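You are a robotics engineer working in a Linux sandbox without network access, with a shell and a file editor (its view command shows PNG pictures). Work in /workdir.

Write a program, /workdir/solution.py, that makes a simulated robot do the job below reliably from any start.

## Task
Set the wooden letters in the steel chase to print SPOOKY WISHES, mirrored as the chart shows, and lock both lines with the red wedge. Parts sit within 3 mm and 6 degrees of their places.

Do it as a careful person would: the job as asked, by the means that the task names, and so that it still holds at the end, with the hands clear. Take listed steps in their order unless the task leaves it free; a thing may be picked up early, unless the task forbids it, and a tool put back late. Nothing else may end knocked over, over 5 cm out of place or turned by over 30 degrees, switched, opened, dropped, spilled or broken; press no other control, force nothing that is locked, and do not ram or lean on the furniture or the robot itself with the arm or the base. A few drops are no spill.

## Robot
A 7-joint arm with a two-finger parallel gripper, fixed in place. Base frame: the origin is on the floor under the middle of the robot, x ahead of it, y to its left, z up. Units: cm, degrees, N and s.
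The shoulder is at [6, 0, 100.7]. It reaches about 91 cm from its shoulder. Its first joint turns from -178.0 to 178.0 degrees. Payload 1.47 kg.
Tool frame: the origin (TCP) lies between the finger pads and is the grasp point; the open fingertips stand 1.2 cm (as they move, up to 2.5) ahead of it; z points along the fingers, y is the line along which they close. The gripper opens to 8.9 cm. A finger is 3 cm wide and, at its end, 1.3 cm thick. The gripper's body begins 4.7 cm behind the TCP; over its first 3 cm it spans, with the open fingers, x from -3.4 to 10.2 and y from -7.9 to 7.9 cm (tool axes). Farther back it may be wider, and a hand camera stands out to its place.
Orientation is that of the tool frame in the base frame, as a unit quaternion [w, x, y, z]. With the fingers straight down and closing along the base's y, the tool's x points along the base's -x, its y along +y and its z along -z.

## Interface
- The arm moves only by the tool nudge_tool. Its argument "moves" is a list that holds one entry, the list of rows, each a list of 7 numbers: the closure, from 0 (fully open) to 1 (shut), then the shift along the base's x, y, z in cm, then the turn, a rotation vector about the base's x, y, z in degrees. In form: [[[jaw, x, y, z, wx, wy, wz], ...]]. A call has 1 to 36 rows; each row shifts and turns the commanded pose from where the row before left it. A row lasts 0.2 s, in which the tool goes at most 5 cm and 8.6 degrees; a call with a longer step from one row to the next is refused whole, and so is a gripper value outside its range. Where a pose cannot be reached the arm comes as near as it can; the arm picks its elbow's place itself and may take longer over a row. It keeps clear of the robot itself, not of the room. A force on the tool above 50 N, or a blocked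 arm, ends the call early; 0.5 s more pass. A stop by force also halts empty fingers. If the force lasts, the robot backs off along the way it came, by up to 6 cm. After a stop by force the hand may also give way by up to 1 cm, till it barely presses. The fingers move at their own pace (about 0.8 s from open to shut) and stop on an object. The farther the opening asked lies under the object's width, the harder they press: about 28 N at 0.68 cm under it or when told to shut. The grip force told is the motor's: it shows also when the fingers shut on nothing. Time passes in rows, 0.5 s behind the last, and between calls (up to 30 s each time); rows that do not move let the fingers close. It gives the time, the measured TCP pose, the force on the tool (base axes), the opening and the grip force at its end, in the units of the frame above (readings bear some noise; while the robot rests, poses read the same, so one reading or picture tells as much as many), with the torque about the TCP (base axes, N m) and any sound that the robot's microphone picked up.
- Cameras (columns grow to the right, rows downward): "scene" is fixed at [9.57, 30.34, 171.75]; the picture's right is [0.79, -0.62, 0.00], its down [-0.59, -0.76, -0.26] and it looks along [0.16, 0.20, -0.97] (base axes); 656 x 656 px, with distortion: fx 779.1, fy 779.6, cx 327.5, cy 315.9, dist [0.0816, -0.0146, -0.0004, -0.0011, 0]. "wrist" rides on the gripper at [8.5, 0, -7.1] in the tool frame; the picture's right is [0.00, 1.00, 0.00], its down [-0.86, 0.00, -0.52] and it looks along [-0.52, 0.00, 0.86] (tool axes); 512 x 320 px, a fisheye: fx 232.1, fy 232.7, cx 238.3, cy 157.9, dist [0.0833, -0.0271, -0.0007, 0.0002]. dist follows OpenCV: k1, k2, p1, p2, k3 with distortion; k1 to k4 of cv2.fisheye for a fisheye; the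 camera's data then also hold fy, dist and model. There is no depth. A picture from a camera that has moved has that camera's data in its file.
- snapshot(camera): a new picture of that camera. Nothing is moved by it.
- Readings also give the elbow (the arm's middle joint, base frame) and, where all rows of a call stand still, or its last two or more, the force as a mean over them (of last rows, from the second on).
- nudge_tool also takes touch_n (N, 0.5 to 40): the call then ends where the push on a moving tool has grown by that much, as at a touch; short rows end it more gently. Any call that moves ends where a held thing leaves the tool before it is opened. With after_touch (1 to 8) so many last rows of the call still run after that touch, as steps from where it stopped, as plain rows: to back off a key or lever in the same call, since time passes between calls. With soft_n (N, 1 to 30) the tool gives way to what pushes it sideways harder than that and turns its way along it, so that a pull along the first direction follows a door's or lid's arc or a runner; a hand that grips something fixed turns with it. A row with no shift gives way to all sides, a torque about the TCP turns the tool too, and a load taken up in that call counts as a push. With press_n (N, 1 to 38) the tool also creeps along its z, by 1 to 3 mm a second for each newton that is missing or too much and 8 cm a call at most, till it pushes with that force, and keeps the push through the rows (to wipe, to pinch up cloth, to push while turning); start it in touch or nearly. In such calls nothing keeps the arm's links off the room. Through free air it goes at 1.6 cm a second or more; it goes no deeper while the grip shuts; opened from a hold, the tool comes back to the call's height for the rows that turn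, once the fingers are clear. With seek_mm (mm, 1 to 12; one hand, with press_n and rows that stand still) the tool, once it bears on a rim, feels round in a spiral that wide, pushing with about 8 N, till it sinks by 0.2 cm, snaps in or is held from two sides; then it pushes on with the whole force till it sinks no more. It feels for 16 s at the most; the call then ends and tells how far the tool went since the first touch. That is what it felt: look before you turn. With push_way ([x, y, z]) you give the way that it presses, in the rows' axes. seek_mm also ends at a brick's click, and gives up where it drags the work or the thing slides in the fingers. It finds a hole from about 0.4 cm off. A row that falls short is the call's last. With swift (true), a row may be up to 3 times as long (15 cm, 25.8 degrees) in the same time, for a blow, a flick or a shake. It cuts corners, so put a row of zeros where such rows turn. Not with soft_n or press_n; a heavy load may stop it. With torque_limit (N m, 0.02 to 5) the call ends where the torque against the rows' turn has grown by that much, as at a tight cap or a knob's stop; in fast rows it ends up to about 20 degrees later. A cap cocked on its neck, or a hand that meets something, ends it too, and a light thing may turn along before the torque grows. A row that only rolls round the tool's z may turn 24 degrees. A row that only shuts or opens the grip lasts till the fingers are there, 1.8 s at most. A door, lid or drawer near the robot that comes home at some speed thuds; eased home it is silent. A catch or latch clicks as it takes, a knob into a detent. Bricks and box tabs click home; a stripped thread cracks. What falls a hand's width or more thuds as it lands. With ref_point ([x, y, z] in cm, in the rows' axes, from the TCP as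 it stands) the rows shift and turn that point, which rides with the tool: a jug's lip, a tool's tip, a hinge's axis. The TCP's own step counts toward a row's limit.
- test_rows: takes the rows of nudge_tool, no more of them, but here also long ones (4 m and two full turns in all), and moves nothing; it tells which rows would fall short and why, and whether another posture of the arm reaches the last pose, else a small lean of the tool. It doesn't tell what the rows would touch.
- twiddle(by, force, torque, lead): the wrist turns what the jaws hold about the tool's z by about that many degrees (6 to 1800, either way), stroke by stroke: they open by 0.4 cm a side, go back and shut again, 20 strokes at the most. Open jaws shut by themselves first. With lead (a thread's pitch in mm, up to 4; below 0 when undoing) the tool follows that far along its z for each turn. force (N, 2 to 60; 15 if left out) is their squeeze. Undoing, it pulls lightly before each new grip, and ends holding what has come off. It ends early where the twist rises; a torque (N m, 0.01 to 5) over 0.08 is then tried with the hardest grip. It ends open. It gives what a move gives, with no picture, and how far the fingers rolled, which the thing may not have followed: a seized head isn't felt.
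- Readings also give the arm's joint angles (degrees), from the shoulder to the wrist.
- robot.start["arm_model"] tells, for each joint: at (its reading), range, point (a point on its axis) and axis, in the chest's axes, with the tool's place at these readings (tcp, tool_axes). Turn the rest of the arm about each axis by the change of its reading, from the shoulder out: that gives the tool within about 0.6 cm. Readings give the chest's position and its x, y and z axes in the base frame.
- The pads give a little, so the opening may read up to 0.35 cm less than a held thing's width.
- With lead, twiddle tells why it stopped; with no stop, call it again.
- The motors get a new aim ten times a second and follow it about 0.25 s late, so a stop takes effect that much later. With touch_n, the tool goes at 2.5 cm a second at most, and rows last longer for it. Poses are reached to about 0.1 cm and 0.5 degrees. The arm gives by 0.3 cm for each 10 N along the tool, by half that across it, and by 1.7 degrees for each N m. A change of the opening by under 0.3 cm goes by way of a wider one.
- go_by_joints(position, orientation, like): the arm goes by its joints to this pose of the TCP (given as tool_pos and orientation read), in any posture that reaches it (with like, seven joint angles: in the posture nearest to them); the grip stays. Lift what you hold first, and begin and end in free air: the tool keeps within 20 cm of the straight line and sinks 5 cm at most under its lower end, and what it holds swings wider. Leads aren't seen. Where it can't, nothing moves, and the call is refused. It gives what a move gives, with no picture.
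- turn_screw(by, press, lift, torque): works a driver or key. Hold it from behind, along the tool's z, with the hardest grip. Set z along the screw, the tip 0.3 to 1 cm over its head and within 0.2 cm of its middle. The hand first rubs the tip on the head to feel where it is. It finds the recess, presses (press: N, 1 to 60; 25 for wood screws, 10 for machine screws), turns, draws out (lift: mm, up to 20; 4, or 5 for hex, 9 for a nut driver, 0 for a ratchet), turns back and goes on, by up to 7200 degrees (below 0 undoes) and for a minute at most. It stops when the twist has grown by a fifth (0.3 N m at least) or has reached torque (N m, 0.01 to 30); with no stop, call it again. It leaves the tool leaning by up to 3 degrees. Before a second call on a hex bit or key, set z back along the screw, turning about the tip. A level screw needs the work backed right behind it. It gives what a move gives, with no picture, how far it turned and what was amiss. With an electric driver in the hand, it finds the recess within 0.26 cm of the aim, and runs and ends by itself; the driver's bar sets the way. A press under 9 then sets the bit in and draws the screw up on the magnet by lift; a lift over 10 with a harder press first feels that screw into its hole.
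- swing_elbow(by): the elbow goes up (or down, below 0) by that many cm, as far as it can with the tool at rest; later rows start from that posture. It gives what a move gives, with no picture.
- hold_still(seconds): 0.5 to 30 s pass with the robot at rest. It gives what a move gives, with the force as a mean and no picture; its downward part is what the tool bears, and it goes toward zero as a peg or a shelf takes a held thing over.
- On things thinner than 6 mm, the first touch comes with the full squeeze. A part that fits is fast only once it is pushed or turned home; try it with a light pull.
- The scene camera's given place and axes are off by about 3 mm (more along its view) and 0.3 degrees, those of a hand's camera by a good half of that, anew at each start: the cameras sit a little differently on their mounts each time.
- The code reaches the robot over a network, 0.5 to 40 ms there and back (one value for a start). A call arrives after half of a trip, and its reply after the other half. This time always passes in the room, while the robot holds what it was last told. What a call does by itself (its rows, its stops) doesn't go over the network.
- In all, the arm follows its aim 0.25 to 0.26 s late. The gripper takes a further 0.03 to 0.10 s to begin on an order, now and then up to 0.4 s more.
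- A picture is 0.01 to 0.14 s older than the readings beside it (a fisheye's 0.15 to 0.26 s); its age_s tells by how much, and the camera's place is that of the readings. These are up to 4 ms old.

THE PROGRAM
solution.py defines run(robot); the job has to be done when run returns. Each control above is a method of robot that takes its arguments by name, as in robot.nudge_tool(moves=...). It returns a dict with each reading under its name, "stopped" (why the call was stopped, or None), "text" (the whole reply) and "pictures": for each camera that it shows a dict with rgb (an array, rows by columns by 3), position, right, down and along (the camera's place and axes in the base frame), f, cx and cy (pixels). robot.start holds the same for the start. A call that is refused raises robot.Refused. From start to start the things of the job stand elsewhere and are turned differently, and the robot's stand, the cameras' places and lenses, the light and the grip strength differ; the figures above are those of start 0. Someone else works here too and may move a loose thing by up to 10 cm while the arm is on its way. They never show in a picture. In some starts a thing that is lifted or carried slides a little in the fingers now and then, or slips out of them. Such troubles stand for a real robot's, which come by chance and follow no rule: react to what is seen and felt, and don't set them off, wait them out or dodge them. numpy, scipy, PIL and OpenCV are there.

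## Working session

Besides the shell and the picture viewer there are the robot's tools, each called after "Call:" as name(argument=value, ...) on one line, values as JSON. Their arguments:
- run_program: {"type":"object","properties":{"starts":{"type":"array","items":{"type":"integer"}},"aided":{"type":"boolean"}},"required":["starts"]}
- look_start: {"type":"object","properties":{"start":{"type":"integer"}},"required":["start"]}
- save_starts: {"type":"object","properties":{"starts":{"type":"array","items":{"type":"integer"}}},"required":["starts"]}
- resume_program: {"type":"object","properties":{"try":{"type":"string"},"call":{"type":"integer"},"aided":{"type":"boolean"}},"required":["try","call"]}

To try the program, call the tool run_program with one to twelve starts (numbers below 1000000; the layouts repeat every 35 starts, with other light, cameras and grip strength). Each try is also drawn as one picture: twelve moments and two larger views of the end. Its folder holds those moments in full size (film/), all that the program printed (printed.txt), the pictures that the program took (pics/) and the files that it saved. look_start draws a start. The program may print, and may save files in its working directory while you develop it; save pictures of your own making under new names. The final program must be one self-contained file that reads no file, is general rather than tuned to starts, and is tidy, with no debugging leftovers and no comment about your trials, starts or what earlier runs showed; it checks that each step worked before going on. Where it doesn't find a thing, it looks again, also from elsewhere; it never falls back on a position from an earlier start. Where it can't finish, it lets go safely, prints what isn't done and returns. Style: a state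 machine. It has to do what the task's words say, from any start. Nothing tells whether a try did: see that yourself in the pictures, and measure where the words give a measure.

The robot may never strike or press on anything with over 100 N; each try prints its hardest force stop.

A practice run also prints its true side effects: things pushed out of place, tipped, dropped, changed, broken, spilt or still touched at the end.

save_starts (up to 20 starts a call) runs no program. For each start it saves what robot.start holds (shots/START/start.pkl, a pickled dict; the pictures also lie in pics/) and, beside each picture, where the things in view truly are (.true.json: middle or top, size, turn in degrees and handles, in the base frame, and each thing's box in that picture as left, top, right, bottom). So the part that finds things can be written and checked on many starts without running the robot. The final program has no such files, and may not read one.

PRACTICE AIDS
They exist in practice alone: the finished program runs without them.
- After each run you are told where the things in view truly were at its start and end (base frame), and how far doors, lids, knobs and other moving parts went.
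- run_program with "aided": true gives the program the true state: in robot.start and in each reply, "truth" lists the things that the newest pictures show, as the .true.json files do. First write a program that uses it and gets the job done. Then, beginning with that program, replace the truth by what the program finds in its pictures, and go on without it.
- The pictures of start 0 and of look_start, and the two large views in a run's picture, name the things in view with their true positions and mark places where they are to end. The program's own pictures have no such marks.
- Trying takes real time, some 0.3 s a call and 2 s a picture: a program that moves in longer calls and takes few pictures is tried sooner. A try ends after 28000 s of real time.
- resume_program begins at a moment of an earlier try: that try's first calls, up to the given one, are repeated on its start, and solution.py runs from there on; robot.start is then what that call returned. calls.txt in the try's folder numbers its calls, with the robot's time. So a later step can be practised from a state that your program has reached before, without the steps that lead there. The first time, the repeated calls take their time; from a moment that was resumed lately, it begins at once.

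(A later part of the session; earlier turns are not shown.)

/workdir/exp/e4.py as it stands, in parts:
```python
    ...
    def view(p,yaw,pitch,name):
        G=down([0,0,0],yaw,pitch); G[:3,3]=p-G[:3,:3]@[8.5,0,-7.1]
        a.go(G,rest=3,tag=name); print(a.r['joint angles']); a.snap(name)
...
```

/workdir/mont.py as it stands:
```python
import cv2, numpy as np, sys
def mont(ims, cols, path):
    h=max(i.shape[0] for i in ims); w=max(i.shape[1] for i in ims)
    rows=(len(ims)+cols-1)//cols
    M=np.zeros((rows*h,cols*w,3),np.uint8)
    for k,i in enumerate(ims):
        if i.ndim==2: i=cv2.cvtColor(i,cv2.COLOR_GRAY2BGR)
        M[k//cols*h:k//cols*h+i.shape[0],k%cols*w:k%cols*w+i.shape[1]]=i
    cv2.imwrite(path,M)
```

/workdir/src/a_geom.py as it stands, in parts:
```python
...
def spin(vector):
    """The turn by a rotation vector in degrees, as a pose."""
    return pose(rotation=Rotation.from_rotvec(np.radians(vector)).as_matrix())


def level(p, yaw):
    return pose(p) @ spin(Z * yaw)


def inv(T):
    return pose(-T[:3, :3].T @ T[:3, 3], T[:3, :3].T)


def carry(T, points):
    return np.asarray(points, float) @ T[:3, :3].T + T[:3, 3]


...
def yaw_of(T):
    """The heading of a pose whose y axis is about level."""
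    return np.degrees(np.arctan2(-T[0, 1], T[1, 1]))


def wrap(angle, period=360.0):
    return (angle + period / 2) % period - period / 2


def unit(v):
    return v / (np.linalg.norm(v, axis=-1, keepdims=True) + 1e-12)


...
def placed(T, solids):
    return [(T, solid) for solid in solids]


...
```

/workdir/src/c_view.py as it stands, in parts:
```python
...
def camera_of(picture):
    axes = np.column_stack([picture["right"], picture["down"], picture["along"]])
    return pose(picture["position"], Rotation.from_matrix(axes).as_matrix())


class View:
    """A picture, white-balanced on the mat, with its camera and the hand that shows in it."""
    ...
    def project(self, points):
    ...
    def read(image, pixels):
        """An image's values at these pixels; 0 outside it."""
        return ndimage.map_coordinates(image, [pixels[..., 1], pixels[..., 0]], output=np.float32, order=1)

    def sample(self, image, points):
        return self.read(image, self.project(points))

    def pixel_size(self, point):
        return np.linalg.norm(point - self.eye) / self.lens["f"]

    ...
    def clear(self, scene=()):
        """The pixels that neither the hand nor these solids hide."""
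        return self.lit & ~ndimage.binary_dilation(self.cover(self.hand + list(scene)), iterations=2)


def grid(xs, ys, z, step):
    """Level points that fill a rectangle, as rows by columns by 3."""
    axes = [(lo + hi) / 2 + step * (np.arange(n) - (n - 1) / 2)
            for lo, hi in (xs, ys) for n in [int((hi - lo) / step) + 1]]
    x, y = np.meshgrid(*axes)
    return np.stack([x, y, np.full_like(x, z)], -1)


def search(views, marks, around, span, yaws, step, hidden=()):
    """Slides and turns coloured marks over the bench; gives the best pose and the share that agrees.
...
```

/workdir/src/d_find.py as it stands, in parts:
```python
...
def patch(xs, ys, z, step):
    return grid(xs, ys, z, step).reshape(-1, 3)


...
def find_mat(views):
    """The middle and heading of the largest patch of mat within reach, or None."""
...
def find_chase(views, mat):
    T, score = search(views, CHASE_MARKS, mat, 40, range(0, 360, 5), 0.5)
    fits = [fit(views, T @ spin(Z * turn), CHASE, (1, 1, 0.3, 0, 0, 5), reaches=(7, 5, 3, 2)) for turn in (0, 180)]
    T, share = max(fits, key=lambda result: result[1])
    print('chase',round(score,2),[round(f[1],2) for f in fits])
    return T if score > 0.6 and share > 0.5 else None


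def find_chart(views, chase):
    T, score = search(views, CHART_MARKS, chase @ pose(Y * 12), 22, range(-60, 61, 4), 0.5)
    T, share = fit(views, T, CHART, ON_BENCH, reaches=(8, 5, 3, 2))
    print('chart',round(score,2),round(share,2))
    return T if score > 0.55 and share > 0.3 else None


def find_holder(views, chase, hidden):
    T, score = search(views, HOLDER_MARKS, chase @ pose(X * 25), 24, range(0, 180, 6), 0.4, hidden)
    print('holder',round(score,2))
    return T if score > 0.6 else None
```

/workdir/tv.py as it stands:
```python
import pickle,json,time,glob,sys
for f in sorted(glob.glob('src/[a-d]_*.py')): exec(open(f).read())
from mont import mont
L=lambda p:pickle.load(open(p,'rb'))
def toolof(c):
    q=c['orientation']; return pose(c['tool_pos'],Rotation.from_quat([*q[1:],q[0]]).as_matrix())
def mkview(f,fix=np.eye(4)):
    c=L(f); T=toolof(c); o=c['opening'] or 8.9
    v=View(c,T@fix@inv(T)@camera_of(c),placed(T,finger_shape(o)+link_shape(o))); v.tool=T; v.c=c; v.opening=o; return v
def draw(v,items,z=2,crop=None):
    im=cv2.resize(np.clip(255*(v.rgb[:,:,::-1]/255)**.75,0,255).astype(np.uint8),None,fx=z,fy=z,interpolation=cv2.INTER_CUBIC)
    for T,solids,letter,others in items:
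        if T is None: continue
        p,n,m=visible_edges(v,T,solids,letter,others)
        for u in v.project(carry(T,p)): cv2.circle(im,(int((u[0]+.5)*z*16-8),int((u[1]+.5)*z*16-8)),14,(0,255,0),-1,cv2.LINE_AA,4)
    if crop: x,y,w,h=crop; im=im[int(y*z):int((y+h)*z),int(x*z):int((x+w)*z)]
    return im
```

View /workdir/start0/pics/000_scene.png

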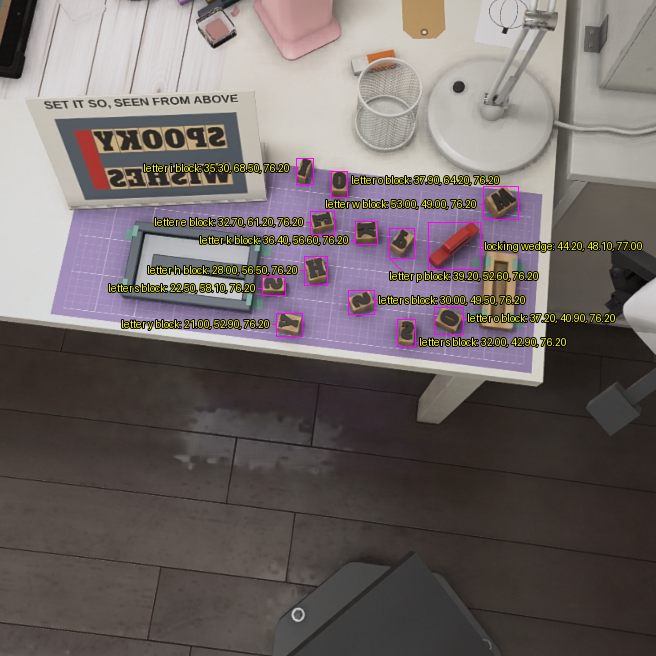

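```bash
cd /workdir && cat > t1.py <<'E'
from tv import *
ims=[]
for s in [1,20,25,29]:
    for n in ('s1','t0','t1'):
        v=mkview(f'runs/010_start{s}/{n}.pkl')
        ims.append(draw(v,[],1))
mont(ims,3,'v/a.png')
E
python t1.py; python - <<'E'
import json,glob,collections
for s in range(35):
    fs=glob.glob(f'/workdir/shots/{s}/pics/*scene*.true.json')
    if not fs: print(s,'none'); continue
    t=json.load(open(fs[0]))['things']
    print(s,len(t),[(x['name'],x['tilt'],x['foot_top_z']) for x in t if x['tilt']>2 or x['foot_top_z'][0]>75.1], [x['name'] for x in t if 'letter' not in x['name'] and 'wedge' not in x['name']])
E
```

```text
0 13 [] []
1 13 [] []
2 13 [('locking wedge', 0, [75.4, 79.4])] []
3 14 [] ['type chart']
4 13 [] []Traceback (most recent call last):
  File "<stdin>", line 6, in <module>
KeyError: 'tilt'
```

View /workdir/v/a.png

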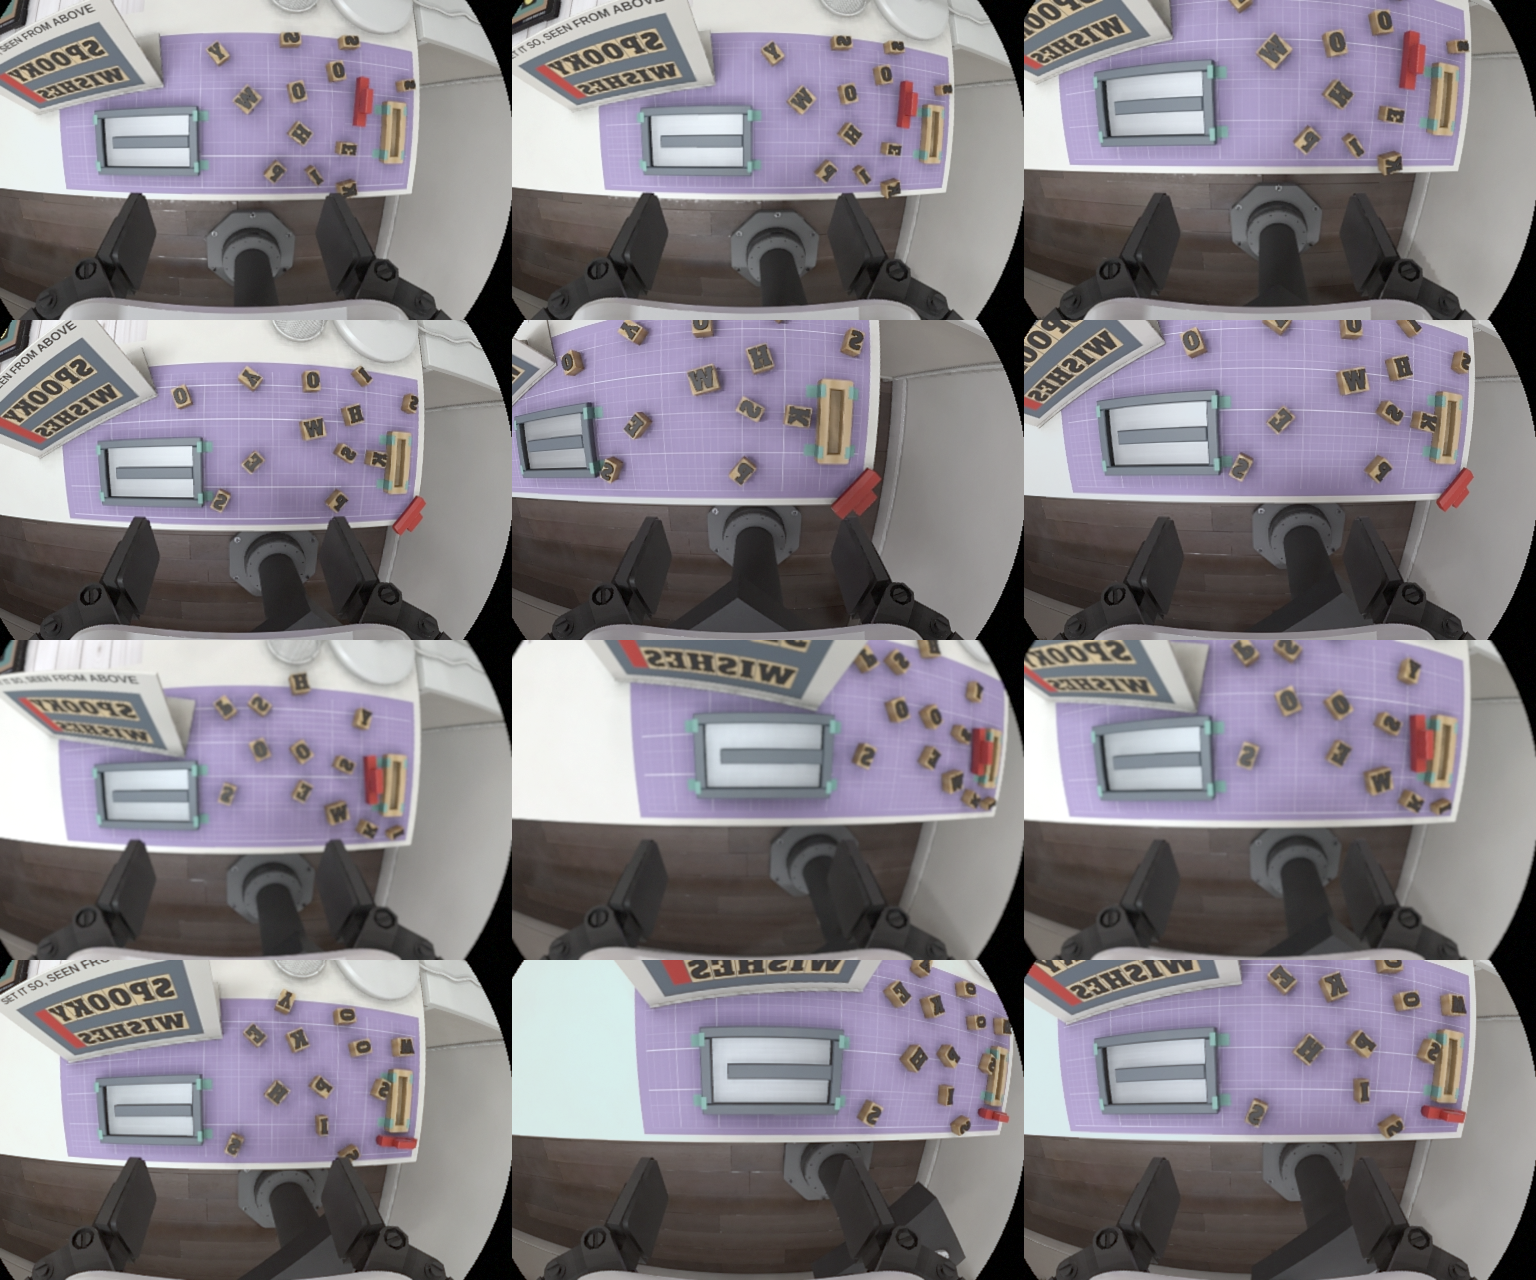

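```bash
cd /workdir && python - <<'E'
import json,glob,collections
for s in range(35):
    fs=glob.glob(f'/workdir/shots/{s}/pics/*scene*.true.json')
    if not fs: print(s,'none'); continue
    t=json.load(open(fs[0]))['things']
    print(s,len(t),[(x['name'],x.get('tilt'),x.get('foot_top_z'),x['centre']) for x in t if ('letter' in x['name'] or 'wedge' in x['name']) and (x.get('tilt',0)>2 or x['foot_top_z'][0]>75.1)], [x['name'] for x in t if 'letter' not in x['name'] and 'wedge' not in x['name']])
E
cat lay.py | head -60; cat runs/010_start20/calls.txt | head -30
```

```text
0 13 [] []
1 13 [] []
2 13 [('locking wedge', 0, [75.4, 79.4], [55.5, 36.4, 77.4])] []
3 14 [] ['type chart']
4 13 [] []
5 16 [] ['pen pot', 'desk lamp', 'desk lamp switch']
6 15 [('locking wedge', 0, [75.4, 79.4], [55.5, 36.4, 77.4])] ['type chart', 'pen pot']
7 13 [] []
8 13 [('locking wedge', 0, [75.4, 79.4], [52.0, 32.9, 77.4])] []
9 16 [('locking wedge', 0, [75.4, 79.4], [44.9, 25.8, 77.4])] ['type chart', 'pen pot', 'swing lid']
10 15 [('locking wedge', 0, [75.4, 79.4], [48.4, 22.3, 77.4])] ['type chart', 'pen pot']
11 16 [] ['pen pot', 'type chart', 'desk lamp']
12 16 [] ['pen pot', 'desk lamp', 'desk lamp switch']
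13 16 [] ['pen pot', 'desk lamp', 'desk lamp switch']
14 13 [] []
15 16 [] ['pen pot', 'desk lamp', 'desk lamp switch']
16 16 [] ['pen pot', 'desk lamp', 'desk lamp switch']
17 13 [] []
18 16 [] ['pen pot', 'type chart', 'desk lamp']
19 13 [('locking wedge', 0, [75.4, 79.4], [44.9, 39.9, 77.4])] []
20 15 [('locking wedge', 90, [75.0, 76.6], [41.3, 23.0, 75.8])] ['type chart', 'pen pot']
21 13 [] []
22 13 [('locking wedge', 0, [75.4, 79.4], [41.4, 43.5, 77.4])] []
23 13 [('locking wedge', 0, [75.4, 79.4], [44.9, 39.9, 77.4])] []
24 15 [] ['type chart', 'pen pot']
25 13 [] []
26 14 [] ['type chart']
27 16 [] ['pen pot', 'type chart', 'desk lamp']
28 13 [] []
29 13 [] []
30 13 [] []
31 15 [] ['pen pot', 'type chart']
32 13 [('locking wedge', 0, [75.4, 79.4], [65.0, -13.5, 77.4])] []
33 13 [('locking wedge', 0, [75.4, 79.4], [52.0, 32.9, 77.4])] []
34 16 [] ['pen pot', 'desk lamp', 'desk lamp switch']
import json,numpy as np,glob,pickle
# bench frame origin from the fixed things seen in any start
for s in range(35):
    t=json.load(open(f'shots/{s}/pics/000_scene.true.json'))['things']+json.load(open(f'shots/{s}/pics/000_wrist.true.json'))['things']
    d={x['name']:x for x in t}
    if s in(5,12): print(d['pen pot'],d['desk lamp'],d['desk lamp switch'])
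    if s in(3,): print(d['type chart'])
    print(s,{k:(v.get('centre'),v.get('yaw')) for k,v in d.items() if k in('pen pot','type chart')})
1 1.8 s nudge_tool
2 4.1 s nudge_tool
3 7.0 s nudge_tool
4 7.0 s snapshot
5 9.0 s nudge_tool
6 9.0 s snapshot
7 10.9 s nudge_tool
8 10.9 s snapshot
9 12.4 s nudge_tool
10 12.4 s snapshot
11 14.4 s nudge_tool
12 14.4 s snapshot
13 16.4 s nudge_tool
14 16.4 s snapshot
```

```bash
cd /workdir && python - <<'E'
s=open('src/d_find.py').read()
s=s.replace("    print('chase',round(score,2),[round(f[1],2) for f in fits])\n","").replace("    print('chart',round(score,2),round(share,2))\n","").replace("    print('holder',round(score,2))\n","")
open('src/d_find.py','w').write(s)
E
cat > src/d_letters.py <<'E'
# ---------------------------------------------------------------- reading the letters

CANVAS = grid((-2.4, 2.4), (-2.4, 2.4), TYPE_HIGH, 0.04)


@functools.cache
def glyph_image(letter):
    """A letter's ink on CANVAS."""
    fine = np.zeros((4 * len(CANVAS),) * 2, np.uint8)
    rings = [np.int32(np.rint((ring - CANVAS[0, 0, :2]) * 100 + 1.5)) for ring in GLYPHS[letter]]
    return cv2.resize(np.float32(cv2.fillPoly(fine, rings, 1)), CANVAS.shape[:2], interpolation=cv2.INTER_AREA)


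def on_face(letter, points, margin):
    return (abs(points[..., 0]) < WIDTHS[letter] / 2 + margin) & (abs(points[..., 1]) < BODY / 2 + margin)


@functools.cache
def stencils(size, step):
    """Every letter at every 15 degrees: names, where its face lies, and its normalised brightness."""
    names, masks, faces = list(itertools.product(GLYPHS, range(0, 360, 15))), [], []
    cells = patch(*[(-size * step / 2 + 0.01, size * step / 2 - 0.01)] * 2, 0, step)
    for letter, yaw in names:
        own = carry(spin(-Z * yaw), cells)
        masks.append(on_face(letter, own, 0.2))
        face = -View.read(cv2.GaussianBlur(glyph_image(letter), (0, 0), 3), (own - CANVAS[0, 0]) / 0.04)
        faces.append(unit((face - face[masks[-1]].mean()) * masks[-1]))
    return names, np.float32(masks), np.float32(faces)


def match_letter(view, letter, T):
    """Slides and turns a block till its letter lies on the picture; gives the pose and the correlation."""
    eye = carry(inv(T), view.eye) - Z * TYPE_HIGH
    flank = eye[:2] / eye[2] * (TYPE_HIGH - SHOULDER) / 0.04
    ink = np.max([cv2.warpAffine(glyph_image(letter), np.c_[np.eye(2), k * flank], CANVAS.shape[:2])
                  for k in (0, 0.5, 1)], 0)
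    face = cv2.GaussianBlur(-ink, (0, 0), 1.1 * view.pixel_size(carry(T, Z * TYPE_HIGH)) / 0.04)
    dy, dx = np.gradient(face, 0.04)
    used = on_face(letter, CANVAS, 0.12) & (np.indices(face.shape) % 2 == 0).all(0)
    points = CANVAS[used]
    swing = np.radians(CANVAS[..., 0] * dy - CANVAS[..., 1] * dx)
    basis = np.column_stack([image[used] for image in (face, ndimage.laplace(face), face * 0 + 1, dx, dy, swing)])
    solver = np.linalg.pinv(basis)
    for _ in range(7):
        seen = view.sample(view.rgb[..., 0], carry(T, points))
        weights = solver @ seen
        x, y, turn = np.clip(-weights[3:] / max(weights[0], 10), [-0.2, -0.2, -6], [0.2, 0.2, 6])
        T = T @ level([x, y, 0], turn)
    rest = seen - basis[:, :3] @ np.linalg.lstsq(basis[:, :3], seen, rcond=None)[0]
    return T, float(np.sqrt(max(0, 1 - rest.var() / (seen.var() + 1e-6)))) * (weights[0] > 20)


def find_letters(view, clear, height=BENCH_HEIGHT, size=25, step=0.16):
    """The blocks that stand upright at this height: for each, its readings (score, letter, pose), best first."""
    span = min(32.0, 1.2 * (view.eye[2] - height))
    plane = view.eye * [1, 1, 0] + grid((-span, span), (-span, span), height + TYPE_HIGH, step)
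    pixels = view.project(plane)
    bright = View.read(view.rgb[..., 0], pixels)
    wood = ndimage.uniform_filter(View.read(view.colours["wood"], pixels), 23)
    dark = ndimage.uniform_filter(bright, 11) < 0.97 * ndimage.uniform_filter(bright, 23)
    whole = ndimage.minimum_filter(View.read(clear, pixels), 15, mode="constant") > 0.9
    rows, columns = np.nonzero((wood > 0.08) & dark & whole)
    patches = np.lib.stride_tricks.sliding_window_view(np.pad(bright, size // 2), (size, size))
    patches = patches[rows, columns].reshape(-1, size * size) - 128
    names, masks, faces = stencils(size, step)
    spread = patches ** 2 @ masks.T - (patches @ masks.T) ** 2 / masks.sum(1)
    scores = patches @ faces.T / np.sqrt(spread + 40 * masks.sum(1))
    places, best, blocks = plane[rows, columns] - Z * TYPE_HIGH, scores.max(1, initial=0), []
    while best.max(initial=0) > 0.55:
        near = np.linalg.norm(places - places[best.argmax()], axis=1) < 1.2
        best[near] = 0
        readings = []
        for k in np.argsort(-scores[near].max(0))[:10]:
            T, score = match_letter(view, names[k][0], level(places[near][scores[near, k].argmax()], names[k][1]))
            readings.append((score, names[k][0], T))
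        readings.sort(key=lambda reading: -reading[0])
        score, letter, T = readings[0]
        if score > 0.75:
            best[on_face(letter, carry(inv(T), places), 0.4)] = 0
            blocks.append(readings)
    return blocks


E
sed -i '1i import functools' src/a_geom.py
cat > t2.py <<'E'
from tv import *
import os
if not os.path.exists('fix010.pkl'):
    res={}
    for s in [1,3,4,5,15,19,20,22,25,26,29,32]:
        c=L(f'shots/{s}/start.pkl')['pictures']['scene']; mat=find_mat([View(c,camera_of(c))])
        vs=[mkview(f'runs/010_start{s}/{n}.pkl') for n in ('s0','s1','s2')]
        C=find_chase(vs,mat); K=find_chart(vs,C); res[s]=(C,K,mat)
    pickle.dump(res,open('fix010.pkl','wb'))
res=L('fix010.pkl')
def truth(s): return [(x['name'].split()[1].upper(),np.array(x['centre']),x['yaw']) for x in json.load(open(f'shots/{s}/pics/000_scene.true.json'))['things'] if 'letter' in x['name']]
if __name__=='__main__':
  for s,(C,K,mat) in res.items():
    tr=truth(s); out=[]; t0=time.time(); good=[];bad=[];fp=[];seen=set();mar=[];sflip=[]
    for n in ('s0','s1','s2','t0','t1','t2'):
        v=mkview(f'runs/010_start{s}/{n}.pkl')
        for rd in find_letters(v,v.clear(placed(K,CHART))):
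            sc,l,T=rd[0]
            d=[np.linalg.norm(T[:2,3]-t[1][:2]) for t in tr]; k=np.argmin(d)
            if d[k]>1.2: fp.append((n,l,round(sc,2),carry(inv(C),T[:3,3])[:2].round())); continue
            dy=wrap(yaw_of(T)-tr[k][2],180 if l in 'SOIH' else 360)
            if l==tr[k][0] and abs(dy)<12:
                good.append((sc,d[k],abs(dy))); seen.add(k); mar.append(sc-max([r[0] for r in rd if r[1]!=l],default=0))
                if l=='S': sflip.append(abs(wrap(yaw_of(T)-tr[k][2]))<90)
            else: bad.append((n,tr[k][0],l,round(sc,2),round(dy)))
    g=np.array(good); print(s,len(seen),len(g),'sc %.2f/%.2f d %.2f/%.2f yaw %.1f/%.1f mar %.2f'%(np.median(g[:,0]),g[:,0].min(),np.median(g[:,1]),g[:,1].max(),np.median(g[:,2]),g[:,2].max(),min(mar)),'S',sum(sflip),len(sflip),'bad',bad,'fp',fp,round(time.time()-t0,1))
E
python t2.py
```

```text
Traceback (most recent call last):
  File "/workdir/t2.py", line 8, in <module>
    C=find_chase(vs,mat); K=find_chart(vs,C); res[s]=(C,K,mat)
                            ~~~~~~~~~~^^^^^^
  File "<string>", line 55, in find_chart
ValueError: matmul: Input operand 0 does not have enough dimensions (has 0, gufunc core with signature (n?,k),(k,m?)->(n?,m?) requires 1)
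```

```bash
cd /workdir && cat > t3.py <<'E'
from tv import *
ims=[]
for s in [19,20,22,25,26,29,32]:
    c=L(f'shots/{s}/start.pkl')['pictures']['scene']; mat=find_mat([View(c,camera_of(c))])
    views=[mkview(f'runs/010_start{s}/{n}.pkl') for n in ('s0','s1','s2')]
    T, score = search(views, CHASE_MARKS, mat, 40, range(0, 360, 5), 0.5)
    fits = [fit(views, T @ spin(Z * turn), CHASE, (1, 1, 0.3, 0, 0, 5), reaches=(7, 5, 3, 2)) for turn in (0, 180)]
    print(s,round(score,2),[(f[0][:3,3].round(2),round(yaw_of(f[0]),1),round(f[1],2)) for f in fits])
    if max(f[1] for f in fits)<0.6:
        ims+=[draw(v,[(fits[0][0],CHASE,None,())],1) for v in views]
mont(ims,3,'v/a.png')
E
python t3.py
```

```text
19 0.9 [(array([15.93, 66.58, 75.25]), np.float64(-45.2), np.float64(0.81)), (array([15.93, 66.58, 75.26]), np.float64(134.8), np.float64(0.77))]
20 0.86 [(array([15.72, 59.43, 74.85]), np.float64(-44.9), np.float64(0.77)), (array([15.72, 59.43, 74.84]), np.float64(135.1), np.float64(0.74))]
22 0.82 [(array([12.38, 70.34, 74.79]), np.float64(-45.0), np.float64(0.91)), (array([12.38, 70.34, 74.81]), np.float64(135.0), np.float64(0.87))]
25 0.91 [(array([19.2 , 63.1 , 75.15]), np.float64(-45.0), np.float64(0.68)), (array([19.2 , 63.1 , 75.16]), np.float64(135.0), np.float64(0.65))]
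26 0.9 [(array([26.32, 56.44, 74.98]), np.float64(-45.0), np.float64(0.85)), (array([26.32, 56.43, 74.99]), np.float64(135.0), np.float64(0.82))]
29 0.89 [(array([ 8.75, 59.65, 75.26]), np.float64(-45.1), np.float64(0.77)), (array([ 8.75, 59.65, 75.26]), np.float64(134.9), np.float64(0.74))]
32 0.25 [(array([ -90.78, -106.33,   75.  ]), np.float64(20.6), 0.0), (array([ -90.78, -106.33,   75.  ]), np.float64(-159.4), 0.0)]
```

View /workdir/v/a.png

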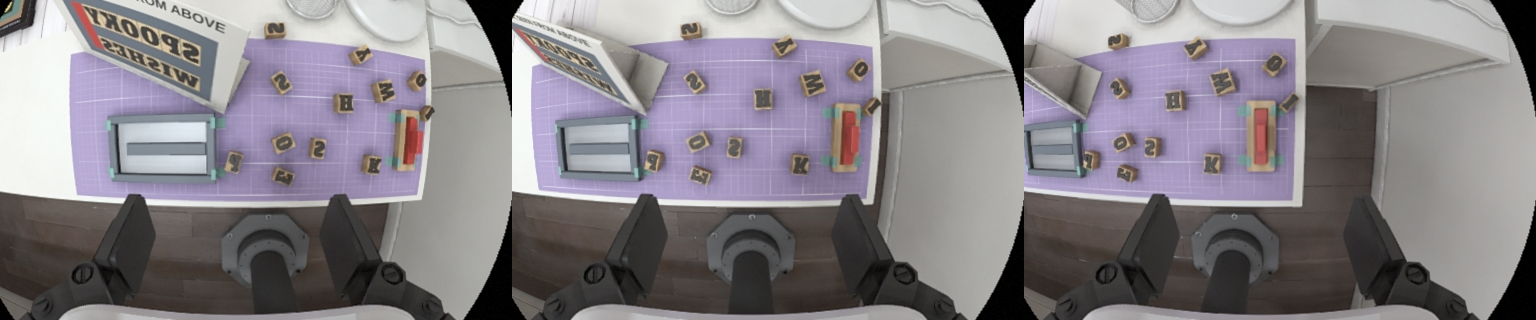

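```bash
cd /workdir && cat > t3.py <<'E'
from tv import *
ims=[]
for s in range(35):
    st=L(f'shots/{s}/start.pkl'); c=st['pictures']['scene']; v=View(c,camera_of(c)); mat=find_mat([v])
    tr=np.array([x['centre'] for x in json.load(open(f'shots/{s}/pics/000_scene.true.json'))['things'] if 'letter' in x['name']]).mean(0)
    print(s,None if mat is None else (mat[:2,3].round(),round(yaw_of(mat)),round(np.linalg.norm(tr[:2]-mat[:2,3]))),np.round(st['joint angles']).astype(int),np.round(st['tool_pos']),st['chest position'])
    if mat is None or np.linalg.norm(tr[:2]-mat[:2,3])>16: ims+=[cv2.resize(c['rgb'][:,:,::-1],(328,328)),cv2.resize(np.uint8(255*v.colours['mat']),(328,328))]
mont(ims,4,'v/a.png')
E
python t3.py
```

```text
0 (array([28., 60.]), 135, 8) [  43  -12   -6  109   -1   84 -142] [ 39.  24. 110.] [0.11, 0.0, 100.63]
1 (array([49., 45.]), 133, 2) [  72   56 -106  108   53   93  139] [ 53.  -2. 100.] [0.08, 0.05, 100.66]
2 (array([39., 57.]), 135, 12) [  70  -19   -1  127    0   73 -111] [ 20.  35. 103.] [0.02, 0.0, 100.73]
3 (array([58., 26.]), 90, 5) [  49    1    0   95    0   84 -131] [ 38.  37. 109.] [-0.01, 0.05, 100.74]
4 (array([36., 60.]), 135, 12) [  56  -39  -37  122  -22   90 -154] [ 39.   1. 109.] [0.12, -0.0, 100.69]
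5 (array([32., 49.]), 135, 3) [  49    0    2  102    0   78 -129] [ 36.  37. 106.] [-0.07, -0.09, 100.73]
6 (array([38., 57.]), 135, 13) [  48    1    2  103    0   76 -129] [ 37.  38. 104.] [0.0, 0.01, 100.66]
7 (array([31., 52.]), 135, 5) [100 -16   1 117   0  79 -79] [ -2.  39. 107.] [-0.04, -0.02, 100.71]
8 (array([42., 47.]), 135, 2) [  42  -11   -7  116   -1   75 -144] [ 40.  24. 104.] [-0.04, -0.05, 100.67]
9 (array([37., 37.]), 135, 4) [  66   -2    1  114    0   68 -114] [ 24.  43. 100.] [-0.01, -0.08, 100.6]
10 (array([32., 42.]), 135, 10) [  80    3    0  107    0   70 -100] [ 14.  48. 101.] [0.0, -0.05, 100.74]
11 (array([33., 42.]), 135, 11) [  44  -16    2  124    0   72 -134] [ 33.  29. 103.] [0.09, -0.06, 100.68]
12 (array([36., 46.]), 135, 7) [  39    2    2  108    0   70 -138] [ 42.  32. 101.] [-0.05, -0.03, 100.8]
13 (array([32., 42.]), 135, 9) [  39    0    0  101    0   79 -141] [ 43.  30. 106.] [-0.03, 0.07, 100.7]
14 (array([28., 59.]), 135, 12) [103   6   0  99   0  75 -77] [ -6.  49. 103.] [0.02, 0.01, 100.77]
15 (array([25., 49.]), 135, 8) [  45   -9    1  119    0   70 -133] [ 36.  32. 101.] [0.0, -0.08, 100.67]
16 (array([37., 37.]), 135, 1) [  44  -13   -6  113   -1   80 -142] [ 39.  25. 107.] [0.02, -0.0, 100.71]
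17 (array([18., 56.]), 135, 11) [105  -7   1 114   0  73 -74] [ -6.  43. 103.] [0.0, -0.0, 100.78]
18 (array([18., 56.]), 135, 13) [  69   -4    3  111    0   73 -108] [ 20.  44. 103.] [-0.03, 0.08, 100.66]
19 (array([28., 60.]), 135, 13) [  66  -36  -35  125  -20   86 -142] [ 38.  10. 107.] [-0.04, -0.02, 100.74]
20 (array([32., 49.]), 135, 6) [  77   -3    4  112    0   71 -100] [ 14.  46. 102.] [0.09, -0.11, 100.82]
21 (array([29., 53.]), 135, 10) [  63  -22    0  122    0   80 -117] [ 23.  32. 107.] [0.11, 0.16, 100.68]
22 (array([30., 59.]), 135, 3) [ 98   6   2  88   0  85 -80] [ -3.  50. 109.] [-0.13, -0.0, 100.67]
23 (array([28., 59.]), 135, 6) [  60  -19    2  132    1   66 -118] [24. 33. 99.] [-0.07, 0.02, 100.71]
24 (array([45., 49.]), 135, 5) [  64    6    1  105    0   69 -115] [ 28.  46. 100.] [-0.07, 0.04, 100.87]
25 (array([33., 57.]), 135, 11) [  49  -23    1  128    0   76 -131] [ 29.  27. 104.] [0.03, 0.0, 100.74]
26 (array([39., 49.]), 135, 10) [  72   -4    3  115    0   69 -105] [ 17.  44. 101.] [-0.05, -0.11, 100.64]
27 (array([26., 54.]), 135, 16) [  55    2    4  110    0   68 -121] [31. 42. 99.] [-0.04, 0.13, 100.7]
28 (array([31., 57.]), 135, 12) [  53  -14  -17  114   -4   80 -143] [ 40.  22. 107.] [0.0, 0.11, 100.7]
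29 (array([26., 48.]), 135, 5) [  96  -28  -63  111  -25   83 -142] [ 47.  13. 106.] [-0.09, 0.02, 100.76]
30 (array([29., 52.]), 135, 14) [  77  -26   -1  127    0   80 -103] [ 14.  33. 106.] [-0.01, -0.19, 100.82]
31 (array([31., 51.]), 135, 16) [  58  -10    0  121    0   69 -122] [ 28.  36. 101.] [-0.07, -0.03, 100.69]
32 (array([-67., -55.]), 21, 147) [  63  -34  -24  125  -13   86 -137] [ 34.  16. 108.] [0.03, -0.02, 100.78]
33 (array([35., 53.]), 135, 15) [  27    1    4   95    0   84 -150] [ 47.  24. 109.] [-0.07, 0.18, 100.65]
34 (array([38., 50.]), 135, 9) [  45   -3    1  113    0   70 -134] [ 38.  33. 101.] [-0.08, -0.07, 100.66]
```

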